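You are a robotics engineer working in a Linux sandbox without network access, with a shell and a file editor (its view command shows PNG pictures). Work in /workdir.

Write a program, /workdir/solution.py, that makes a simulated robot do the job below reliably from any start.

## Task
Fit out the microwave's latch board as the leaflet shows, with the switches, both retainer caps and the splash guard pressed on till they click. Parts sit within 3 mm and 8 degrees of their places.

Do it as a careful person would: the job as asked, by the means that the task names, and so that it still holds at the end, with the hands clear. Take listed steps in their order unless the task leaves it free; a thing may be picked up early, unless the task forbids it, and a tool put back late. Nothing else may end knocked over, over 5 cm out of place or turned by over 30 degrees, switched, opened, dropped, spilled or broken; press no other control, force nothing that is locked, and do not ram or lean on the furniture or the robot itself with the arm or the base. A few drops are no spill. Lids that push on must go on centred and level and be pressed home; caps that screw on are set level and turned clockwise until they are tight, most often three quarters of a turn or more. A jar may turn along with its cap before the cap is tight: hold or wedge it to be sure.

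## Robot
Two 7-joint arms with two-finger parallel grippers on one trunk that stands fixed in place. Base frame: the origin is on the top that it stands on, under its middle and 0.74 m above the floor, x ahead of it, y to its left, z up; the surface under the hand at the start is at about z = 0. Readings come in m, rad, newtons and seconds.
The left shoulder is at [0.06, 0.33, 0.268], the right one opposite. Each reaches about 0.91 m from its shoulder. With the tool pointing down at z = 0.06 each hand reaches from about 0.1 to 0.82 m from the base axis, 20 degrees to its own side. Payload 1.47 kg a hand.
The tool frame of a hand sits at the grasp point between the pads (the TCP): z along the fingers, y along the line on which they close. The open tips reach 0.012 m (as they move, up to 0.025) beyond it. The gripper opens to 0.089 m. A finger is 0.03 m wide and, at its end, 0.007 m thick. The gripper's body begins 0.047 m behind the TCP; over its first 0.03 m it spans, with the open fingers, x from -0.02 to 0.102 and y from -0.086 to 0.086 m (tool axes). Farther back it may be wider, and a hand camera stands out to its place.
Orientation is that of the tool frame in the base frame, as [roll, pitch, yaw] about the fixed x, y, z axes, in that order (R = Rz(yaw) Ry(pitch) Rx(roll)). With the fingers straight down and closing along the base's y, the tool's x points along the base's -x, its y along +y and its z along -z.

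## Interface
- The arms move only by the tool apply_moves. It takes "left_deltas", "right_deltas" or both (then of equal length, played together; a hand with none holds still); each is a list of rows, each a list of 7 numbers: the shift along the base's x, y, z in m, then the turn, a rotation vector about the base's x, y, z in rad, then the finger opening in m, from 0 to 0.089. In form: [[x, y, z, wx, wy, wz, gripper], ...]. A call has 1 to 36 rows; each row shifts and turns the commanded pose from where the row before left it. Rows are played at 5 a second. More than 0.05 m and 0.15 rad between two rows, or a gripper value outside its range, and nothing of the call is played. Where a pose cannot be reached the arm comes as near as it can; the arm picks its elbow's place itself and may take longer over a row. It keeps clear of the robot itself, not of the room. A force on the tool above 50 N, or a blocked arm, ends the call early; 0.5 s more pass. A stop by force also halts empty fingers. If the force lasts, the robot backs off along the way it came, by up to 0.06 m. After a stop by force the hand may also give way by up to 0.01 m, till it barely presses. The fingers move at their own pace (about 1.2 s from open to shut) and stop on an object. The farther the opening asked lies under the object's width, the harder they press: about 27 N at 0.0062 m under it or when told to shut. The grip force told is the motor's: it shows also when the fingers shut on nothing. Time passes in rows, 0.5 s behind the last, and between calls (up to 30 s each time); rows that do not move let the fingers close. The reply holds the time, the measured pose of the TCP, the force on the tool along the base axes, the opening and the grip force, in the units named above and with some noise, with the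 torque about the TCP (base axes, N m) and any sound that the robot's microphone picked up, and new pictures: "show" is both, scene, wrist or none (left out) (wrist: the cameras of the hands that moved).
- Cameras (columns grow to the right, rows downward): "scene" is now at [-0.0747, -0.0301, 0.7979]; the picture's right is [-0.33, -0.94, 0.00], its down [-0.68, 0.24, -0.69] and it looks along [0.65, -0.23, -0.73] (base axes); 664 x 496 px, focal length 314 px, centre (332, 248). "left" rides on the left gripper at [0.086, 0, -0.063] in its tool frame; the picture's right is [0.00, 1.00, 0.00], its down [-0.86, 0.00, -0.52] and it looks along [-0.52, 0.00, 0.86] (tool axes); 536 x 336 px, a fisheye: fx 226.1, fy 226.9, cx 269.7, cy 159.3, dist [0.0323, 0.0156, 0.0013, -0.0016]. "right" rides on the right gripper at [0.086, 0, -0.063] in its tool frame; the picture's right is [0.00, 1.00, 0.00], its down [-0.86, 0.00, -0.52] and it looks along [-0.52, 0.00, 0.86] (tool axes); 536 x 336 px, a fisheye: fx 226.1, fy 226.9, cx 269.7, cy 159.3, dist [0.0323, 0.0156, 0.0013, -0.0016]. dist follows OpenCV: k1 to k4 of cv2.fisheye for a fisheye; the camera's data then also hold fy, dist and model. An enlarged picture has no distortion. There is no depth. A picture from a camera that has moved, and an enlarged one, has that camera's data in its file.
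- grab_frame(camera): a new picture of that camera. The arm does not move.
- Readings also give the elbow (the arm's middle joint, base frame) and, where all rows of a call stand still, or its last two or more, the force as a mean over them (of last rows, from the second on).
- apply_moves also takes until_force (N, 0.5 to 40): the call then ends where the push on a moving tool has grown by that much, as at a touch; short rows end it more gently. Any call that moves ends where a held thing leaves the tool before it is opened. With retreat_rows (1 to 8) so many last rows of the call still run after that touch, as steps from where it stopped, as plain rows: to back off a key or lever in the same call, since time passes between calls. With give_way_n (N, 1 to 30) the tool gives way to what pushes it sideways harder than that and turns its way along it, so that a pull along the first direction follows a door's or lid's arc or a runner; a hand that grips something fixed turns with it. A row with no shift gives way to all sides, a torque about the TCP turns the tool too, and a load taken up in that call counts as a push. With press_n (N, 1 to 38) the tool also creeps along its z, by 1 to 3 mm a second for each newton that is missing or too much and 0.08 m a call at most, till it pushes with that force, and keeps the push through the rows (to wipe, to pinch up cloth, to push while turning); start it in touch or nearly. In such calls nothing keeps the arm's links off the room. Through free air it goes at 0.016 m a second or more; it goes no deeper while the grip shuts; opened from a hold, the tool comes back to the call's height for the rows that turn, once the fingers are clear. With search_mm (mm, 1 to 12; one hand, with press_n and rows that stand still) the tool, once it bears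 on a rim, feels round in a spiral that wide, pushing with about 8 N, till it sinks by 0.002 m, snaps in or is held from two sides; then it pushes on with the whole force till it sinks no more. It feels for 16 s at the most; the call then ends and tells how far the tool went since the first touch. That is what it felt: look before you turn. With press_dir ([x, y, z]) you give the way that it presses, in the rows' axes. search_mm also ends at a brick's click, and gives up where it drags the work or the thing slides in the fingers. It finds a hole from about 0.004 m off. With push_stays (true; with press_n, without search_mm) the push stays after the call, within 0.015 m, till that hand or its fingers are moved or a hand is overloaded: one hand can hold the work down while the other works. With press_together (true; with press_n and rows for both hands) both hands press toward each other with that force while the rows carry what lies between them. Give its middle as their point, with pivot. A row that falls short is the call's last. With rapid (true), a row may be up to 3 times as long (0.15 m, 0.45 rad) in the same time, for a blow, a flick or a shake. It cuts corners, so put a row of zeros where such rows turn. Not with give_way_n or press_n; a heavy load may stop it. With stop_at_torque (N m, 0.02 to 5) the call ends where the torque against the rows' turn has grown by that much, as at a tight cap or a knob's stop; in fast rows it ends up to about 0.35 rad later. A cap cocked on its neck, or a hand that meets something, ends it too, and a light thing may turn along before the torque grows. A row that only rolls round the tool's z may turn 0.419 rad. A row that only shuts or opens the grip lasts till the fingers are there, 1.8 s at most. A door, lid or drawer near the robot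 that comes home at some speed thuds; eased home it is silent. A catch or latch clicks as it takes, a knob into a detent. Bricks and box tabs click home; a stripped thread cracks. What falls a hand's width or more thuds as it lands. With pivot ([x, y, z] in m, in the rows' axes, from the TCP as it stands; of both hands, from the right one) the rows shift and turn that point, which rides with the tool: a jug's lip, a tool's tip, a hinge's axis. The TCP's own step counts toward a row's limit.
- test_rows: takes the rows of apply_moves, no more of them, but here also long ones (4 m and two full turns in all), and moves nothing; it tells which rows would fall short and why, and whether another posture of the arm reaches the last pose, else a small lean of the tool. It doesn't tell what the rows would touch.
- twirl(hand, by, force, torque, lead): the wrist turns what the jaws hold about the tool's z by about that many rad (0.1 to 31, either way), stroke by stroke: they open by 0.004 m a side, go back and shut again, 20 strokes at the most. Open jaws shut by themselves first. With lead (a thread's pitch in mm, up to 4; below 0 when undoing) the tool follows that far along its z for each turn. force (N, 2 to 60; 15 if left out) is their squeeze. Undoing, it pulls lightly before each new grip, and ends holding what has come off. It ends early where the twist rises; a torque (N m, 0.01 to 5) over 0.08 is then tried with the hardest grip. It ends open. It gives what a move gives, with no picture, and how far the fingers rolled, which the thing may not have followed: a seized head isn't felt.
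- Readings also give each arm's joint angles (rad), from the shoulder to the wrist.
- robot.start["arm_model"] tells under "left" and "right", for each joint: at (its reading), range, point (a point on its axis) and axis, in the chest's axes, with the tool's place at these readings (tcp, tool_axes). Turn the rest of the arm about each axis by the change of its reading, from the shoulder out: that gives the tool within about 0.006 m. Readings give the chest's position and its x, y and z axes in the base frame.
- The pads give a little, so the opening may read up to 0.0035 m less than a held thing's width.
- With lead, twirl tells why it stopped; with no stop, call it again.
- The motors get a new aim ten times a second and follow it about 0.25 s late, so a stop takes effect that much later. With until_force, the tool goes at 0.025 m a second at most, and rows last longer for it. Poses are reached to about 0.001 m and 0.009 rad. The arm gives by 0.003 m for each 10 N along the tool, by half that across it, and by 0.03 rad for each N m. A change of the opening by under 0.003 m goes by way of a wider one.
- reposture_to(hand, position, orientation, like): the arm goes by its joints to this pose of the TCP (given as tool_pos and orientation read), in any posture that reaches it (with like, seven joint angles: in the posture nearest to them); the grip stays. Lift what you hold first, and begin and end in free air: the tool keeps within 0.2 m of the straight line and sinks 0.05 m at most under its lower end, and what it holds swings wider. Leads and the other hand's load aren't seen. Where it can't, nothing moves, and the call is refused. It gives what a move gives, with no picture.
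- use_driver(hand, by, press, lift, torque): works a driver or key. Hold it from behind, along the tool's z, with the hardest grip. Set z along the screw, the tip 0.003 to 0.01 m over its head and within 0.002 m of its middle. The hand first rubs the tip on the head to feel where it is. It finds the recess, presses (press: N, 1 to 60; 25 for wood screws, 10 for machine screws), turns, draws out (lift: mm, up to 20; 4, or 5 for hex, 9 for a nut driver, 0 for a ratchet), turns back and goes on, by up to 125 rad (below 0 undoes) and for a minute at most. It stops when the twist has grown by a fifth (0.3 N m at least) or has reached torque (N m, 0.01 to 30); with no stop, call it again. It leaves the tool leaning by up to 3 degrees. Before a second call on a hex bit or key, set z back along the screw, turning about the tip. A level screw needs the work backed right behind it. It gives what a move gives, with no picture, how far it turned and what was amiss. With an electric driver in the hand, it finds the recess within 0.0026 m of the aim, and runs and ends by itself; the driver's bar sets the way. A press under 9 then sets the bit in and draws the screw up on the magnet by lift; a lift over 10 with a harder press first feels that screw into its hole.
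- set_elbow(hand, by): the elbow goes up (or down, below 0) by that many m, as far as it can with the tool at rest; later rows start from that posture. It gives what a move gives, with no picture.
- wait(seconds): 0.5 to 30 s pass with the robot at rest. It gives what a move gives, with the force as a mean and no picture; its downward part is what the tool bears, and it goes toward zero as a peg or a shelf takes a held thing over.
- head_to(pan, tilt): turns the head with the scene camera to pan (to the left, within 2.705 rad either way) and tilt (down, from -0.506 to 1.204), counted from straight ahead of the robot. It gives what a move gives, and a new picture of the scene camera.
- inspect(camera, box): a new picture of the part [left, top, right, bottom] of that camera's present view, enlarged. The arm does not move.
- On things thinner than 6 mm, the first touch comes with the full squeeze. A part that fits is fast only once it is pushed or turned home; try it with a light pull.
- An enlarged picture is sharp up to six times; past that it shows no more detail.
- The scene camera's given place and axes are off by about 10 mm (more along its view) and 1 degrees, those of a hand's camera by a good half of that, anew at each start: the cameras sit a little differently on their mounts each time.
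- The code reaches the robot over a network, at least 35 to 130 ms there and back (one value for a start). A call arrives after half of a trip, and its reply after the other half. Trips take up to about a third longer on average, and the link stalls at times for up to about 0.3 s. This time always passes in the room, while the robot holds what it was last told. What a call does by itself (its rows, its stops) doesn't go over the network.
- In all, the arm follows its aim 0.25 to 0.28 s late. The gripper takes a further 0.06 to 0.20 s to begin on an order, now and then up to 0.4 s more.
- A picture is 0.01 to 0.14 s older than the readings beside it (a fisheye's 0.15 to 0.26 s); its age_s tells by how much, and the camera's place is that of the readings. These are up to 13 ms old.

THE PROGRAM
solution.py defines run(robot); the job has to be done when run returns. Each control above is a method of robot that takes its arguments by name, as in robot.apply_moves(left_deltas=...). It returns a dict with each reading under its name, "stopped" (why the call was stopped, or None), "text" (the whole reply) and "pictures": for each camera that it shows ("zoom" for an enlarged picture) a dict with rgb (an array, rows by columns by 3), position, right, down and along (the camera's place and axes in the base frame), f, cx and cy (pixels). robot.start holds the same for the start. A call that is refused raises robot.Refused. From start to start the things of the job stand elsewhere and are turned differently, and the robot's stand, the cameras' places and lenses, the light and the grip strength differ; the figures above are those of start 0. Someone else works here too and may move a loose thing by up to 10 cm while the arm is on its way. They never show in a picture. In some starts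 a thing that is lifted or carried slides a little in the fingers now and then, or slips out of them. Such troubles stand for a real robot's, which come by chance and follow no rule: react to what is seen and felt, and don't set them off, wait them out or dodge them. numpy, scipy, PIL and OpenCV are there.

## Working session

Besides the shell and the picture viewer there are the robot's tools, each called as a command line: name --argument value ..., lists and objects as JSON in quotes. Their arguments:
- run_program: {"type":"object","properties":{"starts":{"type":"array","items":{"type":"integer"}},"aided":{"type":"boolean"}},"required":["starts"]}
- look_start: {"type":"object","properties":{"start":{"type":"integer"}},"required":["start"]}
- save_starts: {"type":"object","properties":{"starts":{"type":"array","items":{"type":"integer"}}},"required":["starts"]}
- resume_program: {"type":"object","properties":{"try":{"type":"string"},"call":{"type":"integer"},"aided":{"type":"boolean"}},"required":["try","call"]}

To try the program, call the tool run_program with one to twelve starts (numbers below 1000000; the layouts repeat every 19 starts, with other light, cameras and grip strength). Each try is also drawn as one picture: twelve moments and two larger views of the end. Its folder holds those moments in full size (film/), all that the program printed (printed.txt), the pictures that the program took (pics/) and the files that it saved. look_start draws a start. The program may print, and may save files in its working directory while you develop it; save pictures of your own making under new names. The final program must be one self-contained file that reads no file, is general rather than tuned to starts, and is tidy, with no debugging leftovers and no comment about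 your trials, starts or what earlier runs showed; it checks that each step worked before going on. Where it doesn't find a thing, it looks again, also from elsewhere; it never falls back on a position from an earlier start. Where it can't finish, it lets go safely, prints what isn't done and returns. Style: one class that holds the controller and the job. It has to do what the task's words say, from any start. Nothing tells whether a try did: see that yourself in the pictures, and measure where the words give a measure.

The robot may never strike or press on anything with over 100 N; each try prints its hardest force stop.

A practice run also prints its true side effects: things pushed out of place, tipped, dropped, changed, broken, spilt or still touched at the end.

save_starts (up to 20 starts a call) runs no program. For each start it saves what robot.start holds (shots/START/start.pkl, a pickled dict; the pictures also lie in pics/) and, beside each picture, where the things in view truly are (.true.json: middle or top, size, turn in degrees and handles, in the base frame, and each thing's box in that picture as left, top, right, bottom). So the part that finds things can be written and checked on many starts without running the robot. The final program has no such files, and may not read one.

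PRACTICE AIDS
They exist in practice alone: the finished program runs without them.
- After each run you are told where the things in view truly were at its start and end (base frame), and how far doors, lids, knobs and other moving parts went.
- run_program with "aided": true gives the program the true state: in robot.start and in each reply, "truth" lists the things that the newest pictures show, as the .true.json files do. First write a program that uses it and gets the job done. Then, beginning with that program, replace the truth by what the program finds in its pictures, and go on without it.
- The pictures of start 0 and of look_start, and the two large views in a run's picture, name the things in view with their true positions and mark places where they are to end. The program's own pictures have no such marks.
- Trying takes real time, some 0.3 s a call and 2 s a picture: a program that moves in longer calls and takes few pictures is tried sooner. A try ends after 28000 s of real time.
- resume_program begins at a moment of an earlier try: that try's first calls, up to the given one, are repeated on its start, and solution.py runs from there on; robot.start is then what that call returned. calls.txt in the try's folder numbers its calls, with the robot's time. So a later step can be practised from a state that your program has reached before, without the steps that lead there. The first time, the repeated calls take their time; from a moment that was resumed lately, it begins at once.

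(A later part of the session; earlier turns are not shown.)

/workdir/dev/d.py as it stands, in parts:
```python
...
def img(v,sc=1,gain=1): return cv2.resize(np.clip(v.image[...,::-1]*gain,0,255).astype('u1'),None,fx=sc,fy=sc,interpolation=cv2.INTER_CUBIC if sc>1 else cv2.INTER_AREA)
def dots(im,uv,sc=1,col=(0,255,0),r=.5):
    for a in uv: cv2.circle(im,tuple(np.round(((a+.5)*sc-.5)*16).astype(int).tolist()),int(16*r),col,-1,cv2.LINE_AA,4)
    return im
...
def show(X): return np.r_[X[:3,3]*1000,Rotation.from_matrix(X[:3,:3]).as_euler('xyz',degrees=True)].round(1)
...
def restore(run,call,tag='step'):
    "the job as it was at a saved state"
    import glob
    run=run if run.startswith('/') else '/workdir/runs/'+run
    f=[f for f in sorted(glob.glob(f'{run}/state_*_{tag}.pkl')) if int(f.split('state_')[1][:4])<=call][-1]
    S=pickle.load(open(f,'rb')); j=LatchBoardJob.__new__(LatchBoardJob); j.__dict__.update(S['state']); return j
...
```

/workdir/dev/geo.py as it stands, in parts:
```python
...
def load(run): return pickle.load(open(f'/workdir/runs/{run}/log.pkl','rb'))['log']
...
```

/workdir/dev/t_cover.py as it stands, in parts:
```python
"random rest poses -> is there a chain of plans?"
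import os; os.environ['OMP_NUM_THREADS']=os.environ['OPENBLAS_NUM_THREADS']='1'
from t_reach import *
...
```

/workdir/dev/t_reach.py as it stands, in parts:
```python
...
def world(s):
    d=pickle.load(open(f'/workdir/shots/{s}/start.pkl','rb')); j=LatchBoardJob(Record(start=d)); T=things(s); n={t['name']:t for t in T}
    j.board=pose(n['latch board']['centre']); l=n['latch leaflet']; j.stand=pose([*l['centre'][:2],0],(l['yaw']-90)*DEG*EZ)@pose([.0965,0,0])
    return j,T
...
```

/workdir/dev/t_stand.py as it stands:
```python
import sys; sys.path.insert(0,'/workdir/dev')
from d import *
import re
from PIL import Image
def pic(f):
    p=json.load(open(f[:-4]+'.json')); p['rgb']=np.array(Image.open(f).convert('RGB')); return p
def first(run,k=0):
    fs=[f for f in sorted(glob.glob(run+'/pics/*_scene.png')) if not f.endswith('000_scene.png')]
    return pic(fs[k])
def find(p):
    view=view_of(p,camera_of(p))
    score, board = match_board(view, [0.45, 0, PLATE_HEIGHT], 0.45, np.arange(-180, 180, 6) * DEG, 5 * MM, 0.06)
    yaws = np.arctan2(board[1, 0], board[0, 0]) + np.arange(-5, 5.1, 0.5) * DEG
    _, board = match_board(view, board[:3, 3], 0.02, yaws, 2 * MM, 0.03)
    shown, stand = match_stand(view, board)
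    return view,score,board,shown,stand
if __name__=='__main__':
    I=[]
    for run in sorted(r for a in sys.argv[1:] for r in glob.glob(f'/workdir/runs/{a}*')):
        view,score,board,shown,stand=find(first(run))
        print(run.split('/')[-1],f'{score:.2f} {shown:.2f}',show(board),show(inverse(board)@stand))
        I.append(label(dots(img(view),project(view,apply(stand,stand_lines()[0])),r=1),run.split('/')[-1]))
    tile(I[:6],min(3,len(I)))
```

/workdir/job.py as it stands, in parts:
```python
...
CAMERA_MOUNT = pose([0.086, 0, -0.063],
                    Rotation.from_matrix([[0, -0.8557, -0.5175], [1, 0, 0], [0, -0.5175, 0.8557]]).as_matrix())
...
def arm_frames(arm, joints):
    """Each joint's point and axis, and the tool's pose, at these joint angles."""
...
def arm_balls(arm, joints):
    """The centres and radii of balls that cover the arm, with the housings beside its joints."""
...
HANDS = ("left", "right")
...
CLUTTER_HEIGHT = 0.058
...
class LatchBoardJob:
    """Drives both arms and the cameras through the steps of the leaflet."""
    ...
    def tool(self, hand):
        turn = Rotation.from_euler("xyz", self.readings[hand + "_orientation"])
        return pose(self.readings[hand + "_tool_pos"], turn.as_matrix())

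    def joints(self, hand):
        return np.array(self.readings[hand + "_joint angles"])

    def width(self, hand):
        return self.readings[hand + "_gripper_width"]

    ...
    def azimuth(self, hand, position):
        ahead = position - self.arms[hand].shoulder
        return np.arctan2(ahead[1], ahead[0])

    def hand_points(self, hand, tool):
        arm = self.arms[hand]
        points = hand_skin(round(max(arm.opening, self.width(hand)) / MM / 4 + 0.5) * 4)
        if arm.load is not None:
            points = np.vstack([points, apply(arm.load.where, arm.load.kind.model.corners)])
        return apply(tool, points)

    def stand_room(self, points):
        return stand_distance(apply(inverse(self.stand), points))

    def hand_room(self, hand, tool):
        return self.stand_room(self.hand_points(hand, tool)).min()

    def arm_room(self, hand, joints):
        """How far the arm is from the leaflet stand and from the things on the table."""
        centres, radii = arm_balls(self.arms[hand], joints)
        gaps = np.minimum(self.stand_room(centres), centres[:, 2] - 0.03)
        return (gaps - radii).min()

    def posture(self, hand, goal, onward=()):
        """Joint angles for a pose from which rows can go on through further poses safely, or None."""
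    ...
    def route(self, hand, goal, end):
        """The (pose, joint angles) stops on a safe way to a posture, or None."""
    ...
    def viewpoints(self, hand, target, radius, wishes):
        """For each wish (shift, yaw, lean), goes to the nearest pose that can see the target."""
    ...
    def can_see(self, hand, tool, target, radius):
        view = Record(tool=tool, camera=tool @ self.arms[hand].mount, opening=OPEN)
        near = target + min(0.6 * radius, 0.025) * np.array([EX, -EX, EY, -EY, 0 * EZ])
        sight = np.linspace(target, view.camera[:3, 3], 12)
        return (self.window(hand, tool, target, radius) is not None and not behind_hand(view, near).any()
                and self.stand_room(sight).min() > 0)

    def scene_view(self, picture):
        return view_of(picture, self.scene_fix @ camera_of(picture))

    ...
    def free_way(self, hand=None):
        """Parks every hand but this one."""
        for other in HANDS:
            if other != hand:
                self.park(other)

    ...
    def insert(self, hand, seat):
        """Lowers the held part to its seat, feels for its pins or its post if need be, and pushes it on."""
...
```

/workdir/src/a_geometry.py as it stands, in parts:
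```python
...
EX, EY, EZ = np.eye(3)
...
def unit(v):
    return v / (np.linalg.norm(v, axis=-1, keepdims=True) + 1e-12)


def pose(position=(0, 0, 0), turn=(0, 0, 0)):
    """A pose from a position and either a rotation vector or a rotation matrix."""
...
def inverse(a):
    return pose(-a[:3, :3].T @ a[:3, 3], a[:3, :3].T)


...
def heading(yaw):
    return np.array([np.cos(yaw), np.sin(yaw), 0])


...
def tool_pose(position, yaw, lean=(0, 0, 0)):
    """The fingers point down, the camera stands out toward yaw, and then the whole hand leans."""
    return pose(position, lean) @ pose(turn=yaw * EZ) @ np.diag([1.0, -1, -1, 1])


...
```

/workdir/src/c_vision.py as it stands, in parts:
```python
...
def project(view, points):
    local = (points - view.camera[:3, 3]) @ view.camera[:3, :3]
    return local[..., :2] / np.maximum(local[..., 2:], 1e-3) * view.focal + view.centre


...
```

View /tmp/a.png

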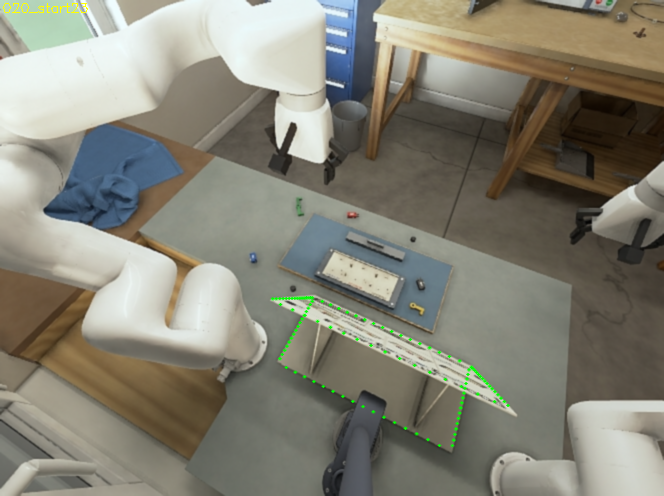

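```bash
cd /workdir && cat > /tmp/g.py <<'E'
import sys; sys.path.insert(0,'/workdir/dev')
from d import *
from t_stand import *
j=restore('020_start23',48); L=pickle.load(open('runs/020_start23/log.pkl','rb'))
view,score,board,shown,stand=find(first('runs/020_start23'))
j.stand=j.board@inverse(board)@stand
j.readings=L[18][2]; hand='right'; arm=j.arms[hand]; arm.mount=CAMERA_MOUNT
print(L[18][1], arm.opening, j.width(hand))
print('stand',show(j.stand),'board',show(j.board))
target=j.board[:3,3]; a=j.azimuth(hand,target); ahead=heading(a); left=np.cross(EZ,ahead)
for lift in (0,):
  for shift,yaw in [(0.12 * EZ + 0.03 * left, -2.0),(0.13 * EZ + 0.03 * ahead, 0.0),(0.12 * EZ - 0.03 * left, 2.0)]:
    tool=tool_pose(target+shift+lift*EZ,a+yaw); t=time.time()
    end=j.posture(hand,tool)
    print(lift,yaw,j.can_see(hand,tool,target,.14),round(j.hand_room(hand,tool),3),end, None if end is None else (round(j.arm_room(hand,end),3), (lambda r: r and [np.round(s[0][:3,3],2) for s in r])(j.route(hand,tool,end))),round(time.time()-t,1))
    way=np.linspace(j.joints(hand),end,14); tools=[arm_frames(arm,q)[2] for q in way]
    print(np.array([[j.arm_room(hand,q),j.hand_room(hand,t),j.hand_points(hand,t)[:,2].min()-CLUTTER_HEIGHT] for q,t in zip(way,tools)]).T*1000)
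    track=np.array([t[:3,3] for t in tools]); print(np.linalg.norm(track[:, None] - np.linspace(track[0], track[-1], 20), axis=2).min(1).max())
E
python /tmp/g.py
```

```text
{'hand': 'left', 'position': [0.38, 0.5, 0.3], 'orientation': [-3.1415926535897927, 0.0, 2.589064817078794], 'like': [1.0111198762185807, -1.0251478239890515, -0.9468039371536648, 2.151091860997277, -0.7752121779569325, 1.7042832502866059, 2.8457564228500036]} 0.089 0.0887
stand [251.2  19.7   0.   -0.    0.    0.8] board [352.  139.8  30.   -0.    0.    0.1]
0 -2.0 True 0.084 [ 1.07  0.35 -0.    1.81  0.    0.98  2.05] (np.float64(0.077), None) 2.3
[[ 11.69   9.52   9.51  11.66  15.75  21.45  28.36  36.15  44.52  53.24  62.12  68.73  74.86  76.66]
 [333.31 333.68 314.75 304.94 300.08 299.39 300.73 302.2  297.16 266.96 229.99 186.71 137.67  83.55]
 [216.53 210.64 203.78 195.96 187.19 177.46 166.78 155.17 142.64 129.22 114.91  99.7   83.67  66.85]]
0.1522138290804966
0 0.0 True 0.124 [ 1.02  0.44  0.    1.66 -0.    1.05  0.  ] (np.float64(0.074), None) 1.8
[[ 11.69   9.56   9.44  11.34  15.07  20.35  26.83  34.18  42.13  50.46  57.23  62.59  68.14  73.55]
 [333.31 343.13 333.85 321.52 310.8  303.05 297.19 293.5  284.31 267.62 243.28 211.29 171.84 124.19]
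 [216.53 212.84 207.94 201.84 194.53 186.02 176.32 165.44 153.4  140.23 125.95 110.6   94.21  76.82]]
0.15121269686562697
0 2.0 True 0.118 [ 0.96  0.35  0.    1.81 -0.    0.98 -2.05] (np.float64(0.073), None) 1.8
[[ 11.69   9.61   9.38  11.04  14.43  19.29  25.33  32.24  39.77  47.71  55.89  62.26  67.69  73.27]
 [333.31 330.39 326.15 320.91 315.07 309.16 301.94 291.73 279.09 258.35 231.8  199.48 161.56 118.34]
 [216.53 210.67 203.84 196.04 187.27 177.55 166.87 155.25 142.7  129.24 114.9   99.71  83.68  66.85]]
0.13571268938529268
```

```bash
cd /workdir && cat dev/t_reach.py | head -30; cat dev/t_arm.py | head -40; ls shots | head -30 | tr '\n' ' '
```

```text
import sys; sys.path.insert(0,'/workdir')
from job import *
import pickle,json,glob,time
np.set_printoptions(precision=2,suppress=True,linewidth=200)
def things(s):
    T=[]
    for f in sorted(glob.glob(f'/workdir/shots/{s}/pics/*.true.json')):
        for t in json.load(open(f))['things']:
            if not any(t['name']==u['name'] and t['centre']==u['centre'] for u in T): T.append(t)
    return T
def world(s):
    d=pickle.load(open(f'/workdir/shots/{s}/start.pkl','rb')); j=LatchBoardJob(Record(start=d)); T=things(s); n={t['name']:t for t in T}
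    j.board=pose(n['latch board']['centre']); l=n['latch leaflet']; j.stand=pose([*l['centre'][:2],0],(l['yaw']-90)*DEG*EZ)@pose([.0965,0,0])
    return j,T
if __name__=='__main__':
  for s in range(19):
    j,T=world(s); out=[]; t0=time.time()
    for t in T:
        if t['name'] in('latch leaflet','latch job board') or 'shirt' in t['name']: continue
        c=np.array(t['centre']); r=''
        for h in HANDS:
            n=sum(j.posture(h,tool_pose([c[0],c[1],.11],y),[tool_pose([c[0],c[1],z],y) for z in(.07,c[2]+.02)]) is not None for y in np.arange(6)*60*DEG)
            r+=f'{h[0]}{n}'
        out.append(t['name'][:5]+':'+r)
    print(s,j.board[:2,3],' '.join(out),round(time.time()-t0,1),[round(j.arm_room(h,j.joints(h))*1000) for h in HANDS])
import sys; sys.path.insert(0,'/workdir')
from job import *
import pickle
np.set_printoptions(precision=3,suppress=True,linewidth=200)
for run in sys.argv[1:]:
    D=pickle.load(open(f'/workdir/runs/{run}/calls.pkl','rb')); d=pickle.load(open(f'/workdir/runs/{run}/data.pkl','rb'))
    j=LatchBoardJob(Record(start=D['start'])); j.stand=d['stand']; print(run,j.stand[:3,3])
    for n,(name,k,o) in enumerate(D['calls']):
        lf=[t['centre']+[t['yaw']] for t in o.get('truth',[]) if t['name']=='latch leaflet']
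        if name!='apply_moves': 
            if lf: print('   ',lf)
            continue
        h='left' if 'left_deltas' in k else 'right'; j.readings=o; q=j.joints(h)
        c,r=arm_balls(j.arms[h],q); g=stand_distance(apply(inverse(j.stand),c))-r
        q2=follow(j.arms[h],q,j.tool(h)); 
        if g.min()<.07: print(n,h,j.tool(h)[:3,3],q,'gap',round(g.min()*1000),g.argmin(),o['stopped'])
0 1 10 11 12 13 14 15 16 17 18 2 3 4 5 6 7 8 9 
```

```bash
cd /workdir && cat > /tmp/g.py <<'E'
import sys; sys.path.insert(0,'/workdir/dev')
from d import *
from t_reach import world
from t_stand import pic
for s in range(19):
    j,T=world(s); out=[]
    for h in HANDS:
        arm=j.arms[h]; m=[]
        for q0 in np.arange(-1.2,1.6,.1):
            c,r=arm_balls(arm,np.array([q0,0.1,0,2.2,0,.85,0])); m.append((j.stand_room(c)-r)[:11].min())
        out.append(f'{h} {min(m)*1000:.0f} at {np.arange(-1.2,1.6,.1)[np.argmin(m)]:.1f}')
    print(s,show(j.stand)[[0,1,5]],out)
j=restore('020_start23',48); L=pickle.load(open('runs/020_start23/log.pkl','rb')); j.readings=L[19][2]
p=pic(sorted(glob.glob('runs/020_start23/pics/*_scene.png'))[2]); v=j.scene_view(p); im=img(v,2)
for h in HANDS:
    c,r=arm_balls(j.arms[h],j.joints(h))
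    for ci,ri in list(zip(c,r))[:11]:
        uv=project(v,ci); dist=np.linalg.norm(ci-v.camera[:3,3]); n=unit(ci-v.camera[:3,3]); a=unit(np.cross(n,EZ)); b=np.cross(n,a)
        dots(im,project(v,ci+ri*np.array([np.cos(t)*a+np.sin(t)*b for t in np.arange(0,6.3,.1)])),2,r=1)
cv2.imwrite('/tmp/a.png',im)
E
python /tmp/g.py
```

```text
0 [ 320.5 -235.7   -1. ] ['left 235 at -0.3', 'right -23 at -1.2']
1 [259.4   0.4   2. ] ['left -4 at -0.3', 'right -7 at -0.4']
2 [ 320.5 -291.     0. ] ['left 290 at -0.3', 'right -21 at -1.2']
3 [258.5  -0.3   1. ] ['left -5 at -0.3', 'right -7 at -0.4']
4 [255.5  20.    0. ] ['left -26 at -0.4', 'right 12 at -0.3']
5 [265.4 -23.4  -2. ] ['left 16 at -0.4', 'right -23 at -0.4']
6 [ 319.5 -146.3    1. ] ['left 153 at -0.4', 'right -20 at -1.2']
7 [264.5   5.7   1. ] ['left -8 at -0.4', 'right 0 at -0.4']
8 [254.5  -5.    0. ] ['left -3 at -0.3', 'right -12 at -0.4']
9 [ 317.4 -252.6    2. ] ['left 256 at -0.3', 'right -23 at -1.2']
10 [265.4   1.4   2. ] ['left -2 at -0.4', 'right -4 at -0.5']
11 [ 316.5 -362.7   -1. ] ['left 357 at -0.2', 'right -24 at -1.2']
12 [262.4 -20.4  -2. ] ['left 12 at -0.4', 'right -21 at -0.4']
13 [ 315.5 -176.7   -1. ] ['left 178 at -0.3', 'right -28 at -1.2']
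14 [266.5  -7.7  -1. ] ['left 3 at -0.4', 'right -9 at -0.4']
15 [257.5  37.    0. ] ['left -40 at -0.5', 'right 28 at -0.3']
16 [ 318.4 -320.6    2. ] ['left 322 at -0.2', 'right -24 at -1.2']
17 [ 316.5 -300.3    1. ] ['left 300 at -0.2', 'right -25 at -1.2']
18 [265.4  32.6  -2. ] ['left -33 at -0.6', 'right 30 at -0.3']
```

View /tmp/a.png

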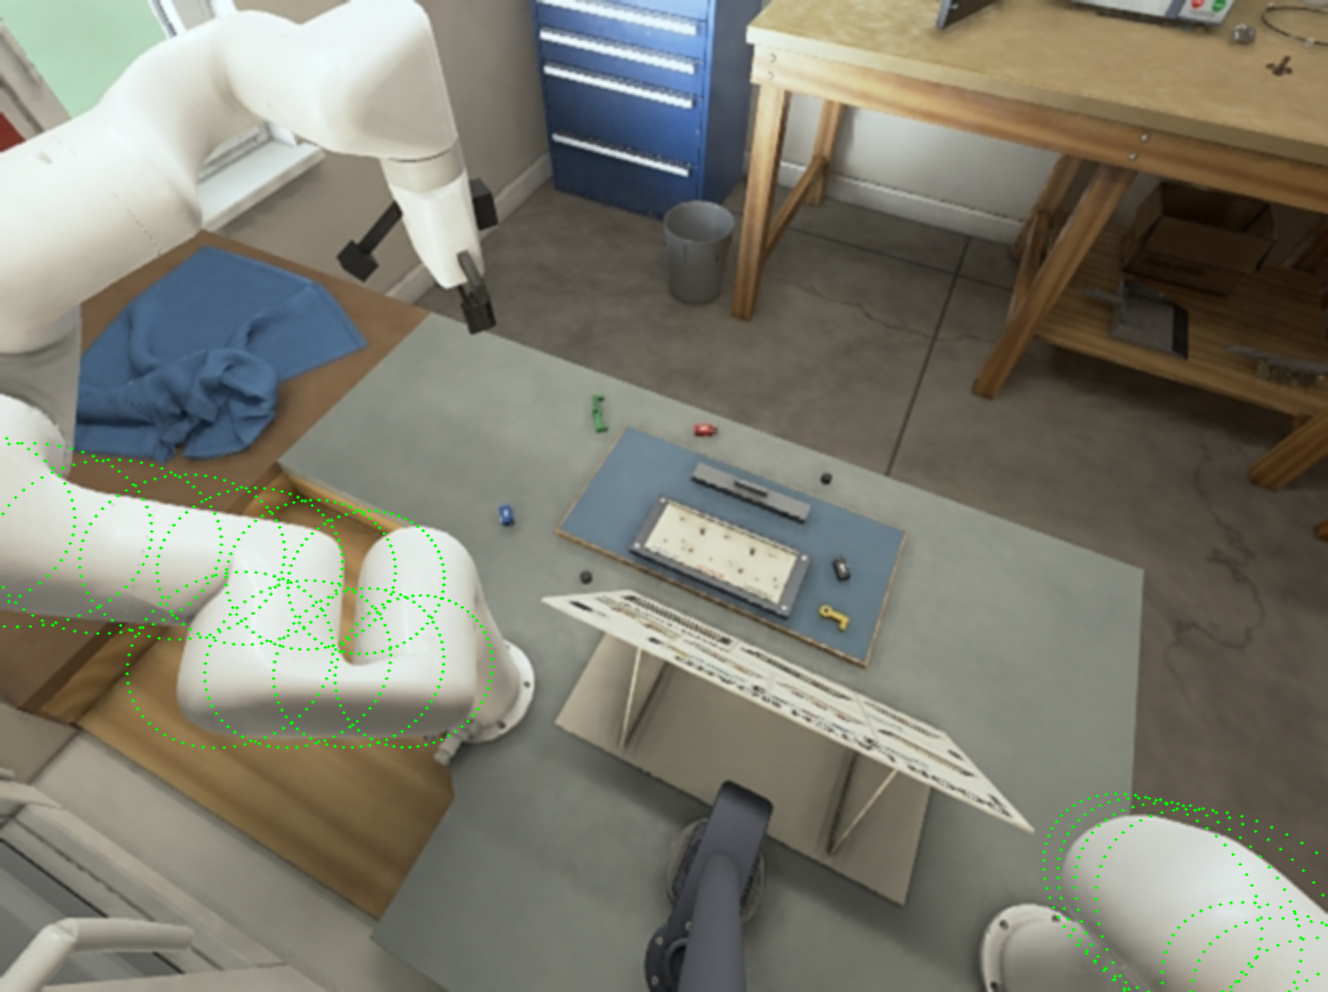

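```bash
cd /workdir && cat > /tmp/g.py <<'E'
import sys; sys.path.insert(0,'/workdir/dev')
from d import *
from t_reach import world
for s in range(19):
    j,T=world(s)
    print(s,[(j.tool(h)[:3,3],j.joints(h)[:3]) for h in HANDS],[round(j.arm_room(h,j.joints(h))*1000) for h in HANDS])
    for r in glob.glob(f'runs/020_start{s+19}'):
        o=pickle.load(open(r+'/log.pkl','rb'))[0][2]
        print('  ',s+19,[(np.array(o[h+'_tool_pos']),np.array(o[h+'_joint angles'][:3])) for h in HANDS])
E
python /tmp/g.py | sed 's/array//g'
```

```text
0 [(([0.44, 0.14, 0.26]), ([ 0.99, -0.2 , -0.5 ])), (([ 0.4 , -0.23,  0.28]), ([ 1.35, -0.65, -0.82]))] [178, 58]
   19 [(([0.38, 0.1 , 0.32]), ([ 0.92, -0.31, -0.25])), (([ 0.38, -0.26,  0.33]), ([ 1.26, -0.78, -0.72]))]
1 [(([0.34, 0.32, 0.36]), ([ 0.95, -0.84, -0.53])), (([ 0.39, -0.07,  0.35]), ([ 0.65, -0.2 ,  0.03]))] [70, 54]
2 [(([0.5 , 0.01, 0.29]), ([0.29, 0.24, 0.39])), (([ 0.38, -0.38,  0.32]), ([-0.62, -0.56,  0.35]))] [178, 5]
   21 [(([ 0.39, -0.03,  0.31]), ([0.75, 0.04, 0.08])), (([ 0.37, -0.49,  0.26]), ([-0.61, -0.43,  0.1 ]))]
3 [(([0.37, 0.32, 0.34]), ([ 1.35, -1.01, -0.76])), (([ 0.39, -0.07,  0.31]), ([ 0.65, -0.21,  0.03]))] [97, 51]
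4 [(([0.41, 0.34, 0.27]), ([ 0.76, -0.56, -0.65])), (([ 0.55, -0.33,  0.27]), ([ 1.85, -0.8 , -1.4 ]))] [46, 115]
   23 [(([0.36, 0.29, 0.34]), ([ 1.13, -0.82, -0.64])), (([ 0.55, -0.33,  0.22]), ([-1.31,  0.67,  1.59]))]
5 [(([0.41, 0.27, 0.34]), ([ 1.27, -0.65, -0.78])), (([ 0.45, -0.11,  0.27]), ([ 0.51, -0.09,  0.02]))] [116, 30]
   24 [(([0.4 , 0.24, 0.27]), ([ 0.63, -0.46, -0.31])), (([ 0.45, -0.13,  0.26]), ([ 0.82, -0.14, -0.31]))]
6 [(([0.38, 0.1 , 0.29]), ([ 0.86, -0.3 , -0.21])), (([ 0.48, -0.36,  0.28]), ([ 1.26, -0.49, -1.11]))] [178, 64]
   25 [(([0.38, 0.1 , 0.31]), ([ 0.86, -0.29, -0.2 ])), (([ 0.34, -0.19,  0.34]), ([ 1.08, -0.65, -0.43]))]
7 [(([0.33, 0.21, 0.36]), ([ 0.93, -0.64, -0.33])), (([ 0.45, -0.12,  0.29]), ([ 0.74, -0.14, -0.24]))] [70, 67]
   26 [(([0.36, 0.29, 0.35]), ([ 1.12, -0.79, -0.62])), (([ 0.53, -0.08,  0.36]), ([0.03, 0.21, 0.53]))]
8 [(([0.41, 0.22, 0.3 ]), ([ 0.65, -0.4 , -0.29])), (([ 0.35, -0.17,  0.35]), ([ 1.1 , -0.54, -0.43]))] [50, 76]
9 [(([0.38, 0.07, 0.31]), ([ 0.81, -0.23, -0.13])), (([ 0.42, -0.2 ,  0.31]), ([ 1.4 , -0.57, -0.82]))] [178, 59]
   28 [(([0.38, 0.08, 0.29]), ([ 0.64, -0.24,  0.02])), (([ 0.4 , -0.29,  0.28]), ([ 1.13, -0.72, -0.76]))]
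10 [(([0.37, 0.12, 0.33]), ([ 1.06, -0.36, -0.38])), (([ 0.37, -0.13,  0.33]), ([ 1.07, -0.42, -0.4 ]))] [82, 90]
11 [(([0.51, 0.01, 0.32]), ([0.25, 0.28, 0.43])), (([ 0.44, -0.44,  0.32]), ([-0.41, -0.28,  0.1 ]))] [178, 17]
   30 [(([ 0.46, -0.03,  0.23]), ([0.55, 0.24, 0.21])), (([ 0.34, -0.48,  0.27]), ([-0.51, -0.56,  0.02]))]
12 [(([0.33, 0.21, 0.36]), ([ 1.04, -0.68, -0.41])), (([ 0.46, -0.07,  0.26]), ([0.48, 0.  , 0.1 ]))] [96, 27]
13 [(([0.38, 0.11, 0.29]), ([ 0.81, -0.32, -0.18])), (([ 0.43, -0.33,  0.29]), ([ 1.42, -0.89, -0.98]))] [178, 49]
14 [(([0.39, 0.25, 0.33]), ([ 1.44, -0.79, -0.79])), (([ 0.48, -0.12,  0.26]), ([ 0.38, -0.  ,  0.09]))] [110, 31]
15 [(([0.43, 0.28, 0.27]), ([ 0.53, -0.37, -0.34])), (([ 0.43, -0.33,  0.27]), ([ 0.92, -0.51, -0.76]))] [26, 93]
16 [(([ 0.46, -0.03,  0.23]), ([0.52, 0.25, 0.24])), (([ 0.41, -0.49,  0.32]), ([-0.53, -0.3 ,  0.09]))] [178, 7]
   35 [(([ 0.46, -0.07,  0.26]), ([0.51, 0.31, 0.33])), (([ 0.41, -0.49,  0.28]), ([-0.54, -0.31,  0.1 ]))]
17 [(([ 0.46, -0.03,  0.31]), ([0.61, 0.21, 0.13])), (([ 0.39, -0.41,  0.34]), ([-0.47, -0.48,  0.18]))] [178, 10]
   36 [(([ 0.39, -0.05,  0.3 ]), ([0.77, 0.07, 0.09])), (([ 0.47, -0.48,  0.25]), ([-0.51, -0.14,  0.16]))]
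18 [(([0.35, 0.31, 0.36]), ([ 1.19, -0.91, -0.62])), (([ 0.46, -0.03,  0.3 ]), ([0.49, 0.07, 0.16]))] [77, 63]
   37 [(([0.35, 0.31, 0.36]), ([ 1.19, -0.91, -0.62])), (([0.52, 0.  , 0.29]), ([0.34, 0.33, 0.36]))]
```

save_starts --starts '[100,101,102,103,104,105,106,107,108,109,110,111,112,113,114,115,116,117,118,119]'

```text
shots/100: start.pkl, pics/000_scene.true.json, pics/000_right.true.json, pics/000_left.true.json
shots/101: start.pkl, pics/000_scene.true.json, pics/000_right.true.json, pics/000_left.true.json
shots/102: start.pkl, pics/000_scene.true.json, pics/000_right.true.json, pics/000_left.true.json
shots/103: start.pkl, pics/000_scene.true.json, pics/000_right.true.json, pics/000_left.true.json
shots/104: start.pkl, pics/000_scene.true.json, pics/000_right.true.json, pics/000_left.true.json
shots/105: start.pkl, pics/000_scene.true.json, pics/000_right.true.json, pics/000_left.true.json
shots/106: start.pkl, pics/000_scene.true.json, pics/000_right.true.json, pics/000_left.true.json
shots/107: start.pkl, pics/000_scene.true.json, pics/000_right.true.json, pics/000_left.true.json
shots/108: start.pkl, pics/000_scene.true.json, pics/000_right.true.json, pics/000_left.true.json
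shots/109: start.pkl, pics/000_scene.true.json, pics/000_right.true.json, pics/000_left.true.json
shots/110: start.pkl, pics/000_scene.true.json, pics/000_right.true.json, pics/000_left.true.json
shots/111: start.pkl, pics/000_scene.true.json, pics/000_right.true.json, pics/000_left.true.json
shots/112: start.pkl, pics/000_scene.true.json, pics/000_right.true.json, pics/000_left.true.json
shots/113: start.pkl, pics/000_scene.true.json, pics/000_right.true.json, pics/000_left.true.json
shots/114: start.pkl, pics/000_scene.true.json, pics/000_right.true.json, pics/000_left.true.json
shots/115: start.pkl, pics/000_scene.true.json, pics/000_right.true.json, pics/000_left.true.json
shots/116: start.pkl, pics/000_scene.true.json, pics/000_right.true.json, pics/000_left.true.json
shots/117: start.pkl, pics/000_scene.true.json, pics/000_right.true.json, pics/000_left.true.json
shots/118: start.pkl, pics/000_scene.true.json, pics/000_right.true.json, pics/000_left.true.json
shots/119: start.pkl, pics/000_scene.true.json, pics/000_right.true.json, pics/000_left.true.json
```

save_starts --starts '[120,121,122,123,124,125,126,127,128,129,130,131,132,133,134,135,136,137,138,139]'

```text
shots/120: start.pkl, pics/000_scene.true.json, pics/000_right.true.json, pics/000_left.true.json
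shots/121: start.pkl, pics/000_scene.true.json, pics/000_right.true.json, pics/000_left.true.json
shots/122: start.pkl, pics/000_scene.true.json, pics/000_right.true.json, pics/000_left.true.json
shots/123: start.pkl, pics/000_scene.true.json, pics/000_right.true.json, pics/000_left.true.json
shots/124: start.pkl, pics/000_scene.true.json, pics/000_right.true.json, pics/000_left.true.json
shots/125: start.pkl, pics/000_scene.true.json, pics/000_right.true.json, pics/000_left.true.json
shots/126: start.pkl, pics/000_scene.true.json, pics/000_right.true.json, pics/000_left.true.json
shots/127: start.pkl, pics/000_scene.true.json, pics/000_right.true.json, pics/000_left.true.json
shots/128: start.pkl, pics/000_scene.true.json, pics/000_right.true.json, pics/000_left.true.json
shots/129: start.pkl, pics/000_scene.true.json, pics/000_right.true.json, pics/000_left.true.json
shots/130: start.pkl, pics/000_scene.true.json, pics/000_right.true.json, pics/000_left.true.json
shots/131: start.pkl, pics/000_scene.true.json, pics/000_right.true.json, pics/000_left.true.json
shots/132: start.pkl, pics/000_scene.true.json, pics/000_right.true.json, pics/000_left.true.json
shots/133: start.pkl, pics/000_scene.true.json, pics/000_right.true.json, pics/000_left.true.json
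shots/134: start.pkl, pics/000_scene.true.json, pics/000_right.true.json, pics/000_left.true.json
shots/135: start.pkl, pics/000_scene.true.json, pics/000_right.true.json, pics/000_left.true.json
shots/136: start.pkl, pics/000_scene.true.json, pics/000_right.true.json, pics/000_left.true.json
shots/137: start.pkl, pics/000_scene.true.json, pics/000_right.true.json, pics/000_left.true.json
shots/138: start.pkl, pics/000_scene.true.json, pics/000_right.true.json, pics/000_left.true.json
shots/139: start.pkl, pics/000_scene.true.json, pics/000_right.true.json, pics/000_left.true.json
```

save_starts --starts '[140,141,142,143,144,145,146,147,148,149,150,151,152,153,154,155,156,157,158,159]'

```text
shots/140: start.pkl, pics/000_scene.true.json, pics/000_right.true.json, pics/000_left.true.json
shots/141: start.pkl, pics/000_scene.true.json, pics/000_right.true.json, pics/000_left.true.json
shots/142: start.pkl, pics/000_scene.true.json, pics/000_right.true.json, pics/000_left.true.json
shots/143: start.pkl, pics/000_scene.true.json, pics/000_right.true.json, pics/000_left.true.json
shots/144: start.pkl, pics/000_scene.true.json, pics/000_right.true.json, pics/000_left.true.json
shots/145: start.pkl, pics/000_scene.true.json, pics/000_right.true.json, pics/000_left.true.json
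shots/146: start.pkl, pics/000_scene.true.json, pics/000_right.true.json, pics/000_left.true.json
shots/147: start.pkl, pics/000_scene.true.json, pics/000_right.true.json, pics/000_left.true.json
shots/148: start.pkl, pics/000_scene.true.json, pics/000_right.true.json, pics/000_left.true.json
shots/149: start.pkl, pics/000_scene.true.json, pics/000_right.true.json, pics/000_left.true.json
shots/150: start.pkl, pics/000_scene.true.json, pics/000_right.true.json, pics/000_left.true.json
shots/151: start.pkl, pics/000_scene.true.json, pics/000_right.true.json, pics/000_left.true.json
shots/152: start.pkl, pics/000_scene.true.json, pics/000_right.true.json, pics/000_left.true.json
shots/153: start.pkl, pics/000_scene.true.json, pics/000_right.true.json, pics/000_left.true.json
shots/154: start.pkl, pics/000_scene.true.json, pics/000_right.true.json, pics/000_left.true.json
shots/155: start.pkl, pics/000_scene.true.json, pics/000_right.true.json, pics/000_left.true.json
shots/156: start.pkl, pics/000_scene.true.json, pics/000_right.true.json, pics/000_left.true.json
shots/157: start.pkl, pics/000_scene.true.json, pics/000_right.true.json, pics/000_left.true.json
shots/158: start.pkl, pics/000_scene.true.json, pics/000_right.true.json, pics/000_left.true.json
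shots/159: start.pkl, pics/000_scene.true.json, pics/000_right.true.json, pics/000_left.true.json
```

save_starts --starts '[160,161,162,163,164,165,166,167,168,169,170,171,172,173,174,175,176,177,178,179]'

```text
shots/160: start.pkl, pics/000_scene.true.json, pics/000_right.true.json, pics/000_left.true.json
shots/161: start.pkl, pics/000_scene.true.json, pics/000_right.true.json, pics/000_left.true.json
shots/162: start.pkl, pics/000_scene.true.json, pics/000_right.true.json, pics/000_left.true.json
shots/163: start.pkl, pics/000_scene.true.json, pics/000_right.true.json, pics/000_left.true.json
shots/164: start.pkl, pics/000_scene.true.json, pics/000_right.true.json, pics/000_left.true.json
shots/165: start.pkl, pics/000_scene.true.json, pics/000_right.true.json, pics/000_left.true.json
shots/166: start.pkl, pics/000_scene.true.json, pics/000_right.true.json, pics/000_left.true.json
shots/167: start.pkl, pics/000_scene.true.json, pics/000_right.true.json, pics/000_left.true.json
shots/168: start.pkl, pics/000_scene.true.json, pics/000_right.true.json, pics/000_left.true.json
shots/169: start.pkl, pics/000_scene.true.json, pics/000_right.true.json, pics/000_left.true.json
shots/170: start.pkl, pics/000_scene.true.json, pics/000_right.true.json, pics/000_left.true.json
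shots/171: start.pkl, pics/000_scene.true.json, pics/000_right.true.json, pics/000_left.true.json
shots/172: start.pkl, pics/000_scene.true.json, pics/000_right.true.json, pics/000_left.true.json
shots/173: start.pkl, pics/000_scene.true.json, pics/000_right.true.json, pics/000_left.true.json
shots/174: start.pkl, pics/000_scene.true.json, pics/000_right.true.json, pics/000_left.true.json
shots/175: start.pkl, pics/000_scene.true.json, pics/000_right.true.json, pics/000_left.true.json
shots/176: start.pkl, pics/000_scene.true.json, pics/000_right.true.json, pics/000_left.true.json
shots/177: start.pkl, pics/000_scene.true.json, pics/000_right.true.json, pics/000_left.true.json
shots/178: start.pkl, pics/000_scene.true.json, pics/000_right.true.json, pics/000_left.true.json
shots/179: start.pkl, pics/000_scene.true.json, pics/000_right.true.json, pics/000_left.true.json
```

save_starts --starts '[180,181,182,183,184,185,186,187,188,189,190,191,192,193,194,195,196,197,198,199]'

```text
shots/180: start.pkl, pics/000_scene.true.json, pics/000_right.true.json, pics/000_left.true.json
shots/181: start.pkl, pics/000_scene.true.json, pics/000_right.true.json, pics/000_left.true.json
shots/182: start.pkl, pics/000_scene.true.json, pics/000_right.true.json, pics/000_left.true.json
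shots/183: start.pkl, pics/000_scene.true.json, pics/000_right.true.json, pics/000_left.true.json
shots/184: start.pkl, pics/000_scene.true.json, pics/000_right.true.json, pics/000_left.true.json
shots/185: start.pkl, pics/000_scene.true.json, pics/000_right.true.json, pics/000_left.true.json
shots/186: start.pkl, pics/000_scene.true.json, pics/000_right.true.json, pics/000_left.true.json
shots/187: start.pkl, pics/000_scene.true.json, pics/000_right.true.json, pics/000_left.true.json
shots/188: start.pkl, pics/000_scene.true.json, pics/000_right.true.json, pics/000_left.true.json
shots/189: start.pkl, pics/000_scene.true.json, pics/000_right.true.json, pics/000_left.true.json
shots/190: start.pkl, pics/000_scene.true.json, pics/000_right.true.json, pics/000_left.true.json
shots/191: start.pkl, pics/000_scene.true.json, pics/000_right.true.json, pics/000_left.true.json
shots/192: start.pkl, pics/000_scene.true.json, pics/000_right.true.json, pics/000_left.true.json
shots/193: start.pkl, pics/000_scene.true.json, pics/000_right.true.json, pics/000_left.true.json
shots/194: start.pkl, pics/000_scene.true.json, pics/000_right.true.json, pics/000_left.true.json
shots/195: start.pkl, pics/000_scene.true.json, pics/000_right.true.json, pics/000_left.true.json
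shots/196: start.pkl, pics/000_scene.true.json, pics/000_right.true.json, pics/000_left.true.json
shots/197: start.pkl, pics/000_scene.true.json, pics/000_right.true.json, pics/000_left.true.json
shots/198: start.pkl, pics/000_scene.true.json, pics/000_right.true.json, pics/000_left.true.json
shots/199: start.pkl, pics/000_scene.true.json, pics/000_right.true.json, pics/000_left.true.json
```

```bash
cd /workdir && cat > dev/t_open.py <<'E'
"opening moves on saved starts with a kinematic stand-in robot"
import os; os.environ['OMP_NUM_THREADS']=os.environ['OPENBLAS_NUM_THREADS']='1'
from t_reach import *
from d import show
from t_stand import find
class Fake:
    class Refused(Exception): pass
    def __init__(s,j): s.j=j; s.n=0; s.low=1
    def reposture_to(s,hand,position,orientation,like):
        r=dict(s.j.readings); a=np.array(r[hand+'_joint angles'])
        s.low=min(s.low,min(s.j.arm_room(hand,q) for q in np.linspace(a,like,25)))
        r[hand+'_tool_pos']=position; r[hand+'_orientation']=orientation; r[hand+'_joint angles']=like; r['stopped']=None; s.n+=1; return r
def one(s):
    W,_=world(s%19); d=pickle.load(open(f'/workdir/shots/{s}/start.pkl','rb')); j=LatchBoardJob(Record(start=d)); j.robot=Fake(j)
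    rng=np.random.default_rng(s+SEED); j.board=W.board; j.stand=W.stand@pose([*rng.normal(0,.003,2),0],rng.normal(0,.01)*EZ)
    q0={h:j.joints(h) for h in HANDS}; room0=[round(j.arm_room(h,j.joints(h))*1000) for h in HANDS]
    j.hands=sorted(HANDS,key=lambda h:np.linalg.norm(j.arms[h].shoulder-j.board[:3,3])); out=''; t=time.time()
    n=[0]; R=j.reach
    def reach(*a):
        o=R(*a); n[0]+=not o
        if time.time()-t>25: raise RuntimeError('slow')
        return o
    j.reach=reach; j.look=lambda *a:1
    try:
        for hand in j.hands:
            j.free_way(hand)
            ahead=heading(j.azimuth(hand,j.board[:3,3])); left=np.cross(EZ,ahead)
            wishes=[(0.12*EZ+0.03*left,-2.0,0*EZ),(0.13*EZ+0.03*ahead,0.0,0*EZ),(0.12*EZ-0.03*left,2.0,0*EZ)]
            out+=f'{hand[0]}{len(list(j.viewpoints(hand,j.board[:3,3],.14,wishes)))} '
        j.free_way()
    except RuntimeError as e: out+='FAIL '+str(e)
    return s,out,n[0],j.robot.n,round(j.robot.low*1000),room0,[q0[h][:3] for h in HANDS],[round(j.joints(h)[0],1) for h in HANDS],round(time.time()-t)
SEED=int(os.environ.get('SEED',0))
if __name__=='__main__':
    from multiprocessing import Pool
    S=[s for s in range(*map(int,sys.argv[1].split(':'))) if os.path.exists(f'/workdir/shots/{s}')] if ':' in sys.argv[1] else list(map(int,sys.argv[1:])); bad=0
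    with Pool(2) as P:
        for r in P.imap(one,S):
            odd=r[1].count('3')<2 or r[2] or r[4]<5 or min(q[0] for q in r[6])<-.7 or len(S)<20; bad+='FAIL' in r[1]
            if odd: print(r[0],r[0]%19,*r[1:],flush=True)
    print(len(S),'starts, failed',bad)
E
cd dev && timeout 560 python t_open.py 0:200 | sed 's/array//g; s/np.float64//g'
```

```text
11 11 r3 l3  6 11 16 [178, 16] [([0.25, 0.28, 0.43]), ([-0.41, -0.28,  0.1 ])] [(-0.5), (0.1)] 1
16 16 r3 l3  0 9 4 [178, 4] [([0.52, 0.25, 0.24]), ([-0.53, -0.3 ,  0.09])] [(-0.5), (0.1)] 1
106 11 r3 l3  6 11 6 [178, 6] [([0.49, 0.16, 0.22]), ([-0.6 , -0.34,  0.1 ])] [(-0.5), (0.1)] 1
112 17 r3 l3  0 9 1 [178, 1] [([0.46, 0.21, 0.3 ]), ([-0.54, -0.34,  0.12])] [(-0.5), (0.1)] 0
116 2 r3 l3  0 9 3 [178, 3] [([0.45, 0.2 , 0.3 ]), ([-0.63, -0.26,  0.24])] [(-0.5), (0.1)] 0
118 4 l3 r3  0 9 13 [46, 30] [([ 0.79, -0.73, -0.68]), ([-0.81,  0.92,  1.33])] [(1.0), (0.7)] 1
125 11 r3 l3  6 11 4 [178, 4] [([0.77, 0.1 , 0.1 ]), ([-0.48, -0.22,  0.05])] [(-0.5), (0.1)] 1
137 4 FAIL the right arm has no safe way 1 0 1000 [83, 64] [([ 1.39, -0.81, -0.73]), ([-1.31,  0.67,  1.59])] [(1.4), (-1.3)] 2
144 11 r3 l3  6 11 13 [178, 13] [([0.75, 0.03, 0.08]), ([-0.44, -0.36,  0.1 ])] [(-0.5), (0.1)] 1
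163 11 r3 l3  6 11 10 [178, 10] [([0.54, 0.19, 0.2 ]), ([-0.5 , -0.52,  0.18])] [(-0.5), (0.1)] 1
168 16 r3 l3  0 9 2 [178, 2] [([0.58, 0.16, 0.13]), ([-0.58, -0.22,  0.29])] [(-0.5), (0.1)] 1
175 4 l3 r3  0 9 12 [79, 22] [([ 1.26, -0.72, -1.02]), ([-0.7 ,  0.72,  1.04])] [(1.0), (0.4)] 1
176 5 l3 r3  0 9 -2 [15, -2] [([-0.34, -0.14,  0.15]), ([0.07, 0.15, 0.43])] [(0.4), (1.0)] 0
182 11 r3 l3  6 11 4 [178, 4] [([0.62, 0.25, 0.14]), ([-0.55, -0.36,  0.12])] [(-0.5), (0.1)] 0
119 starts, failed 1
```

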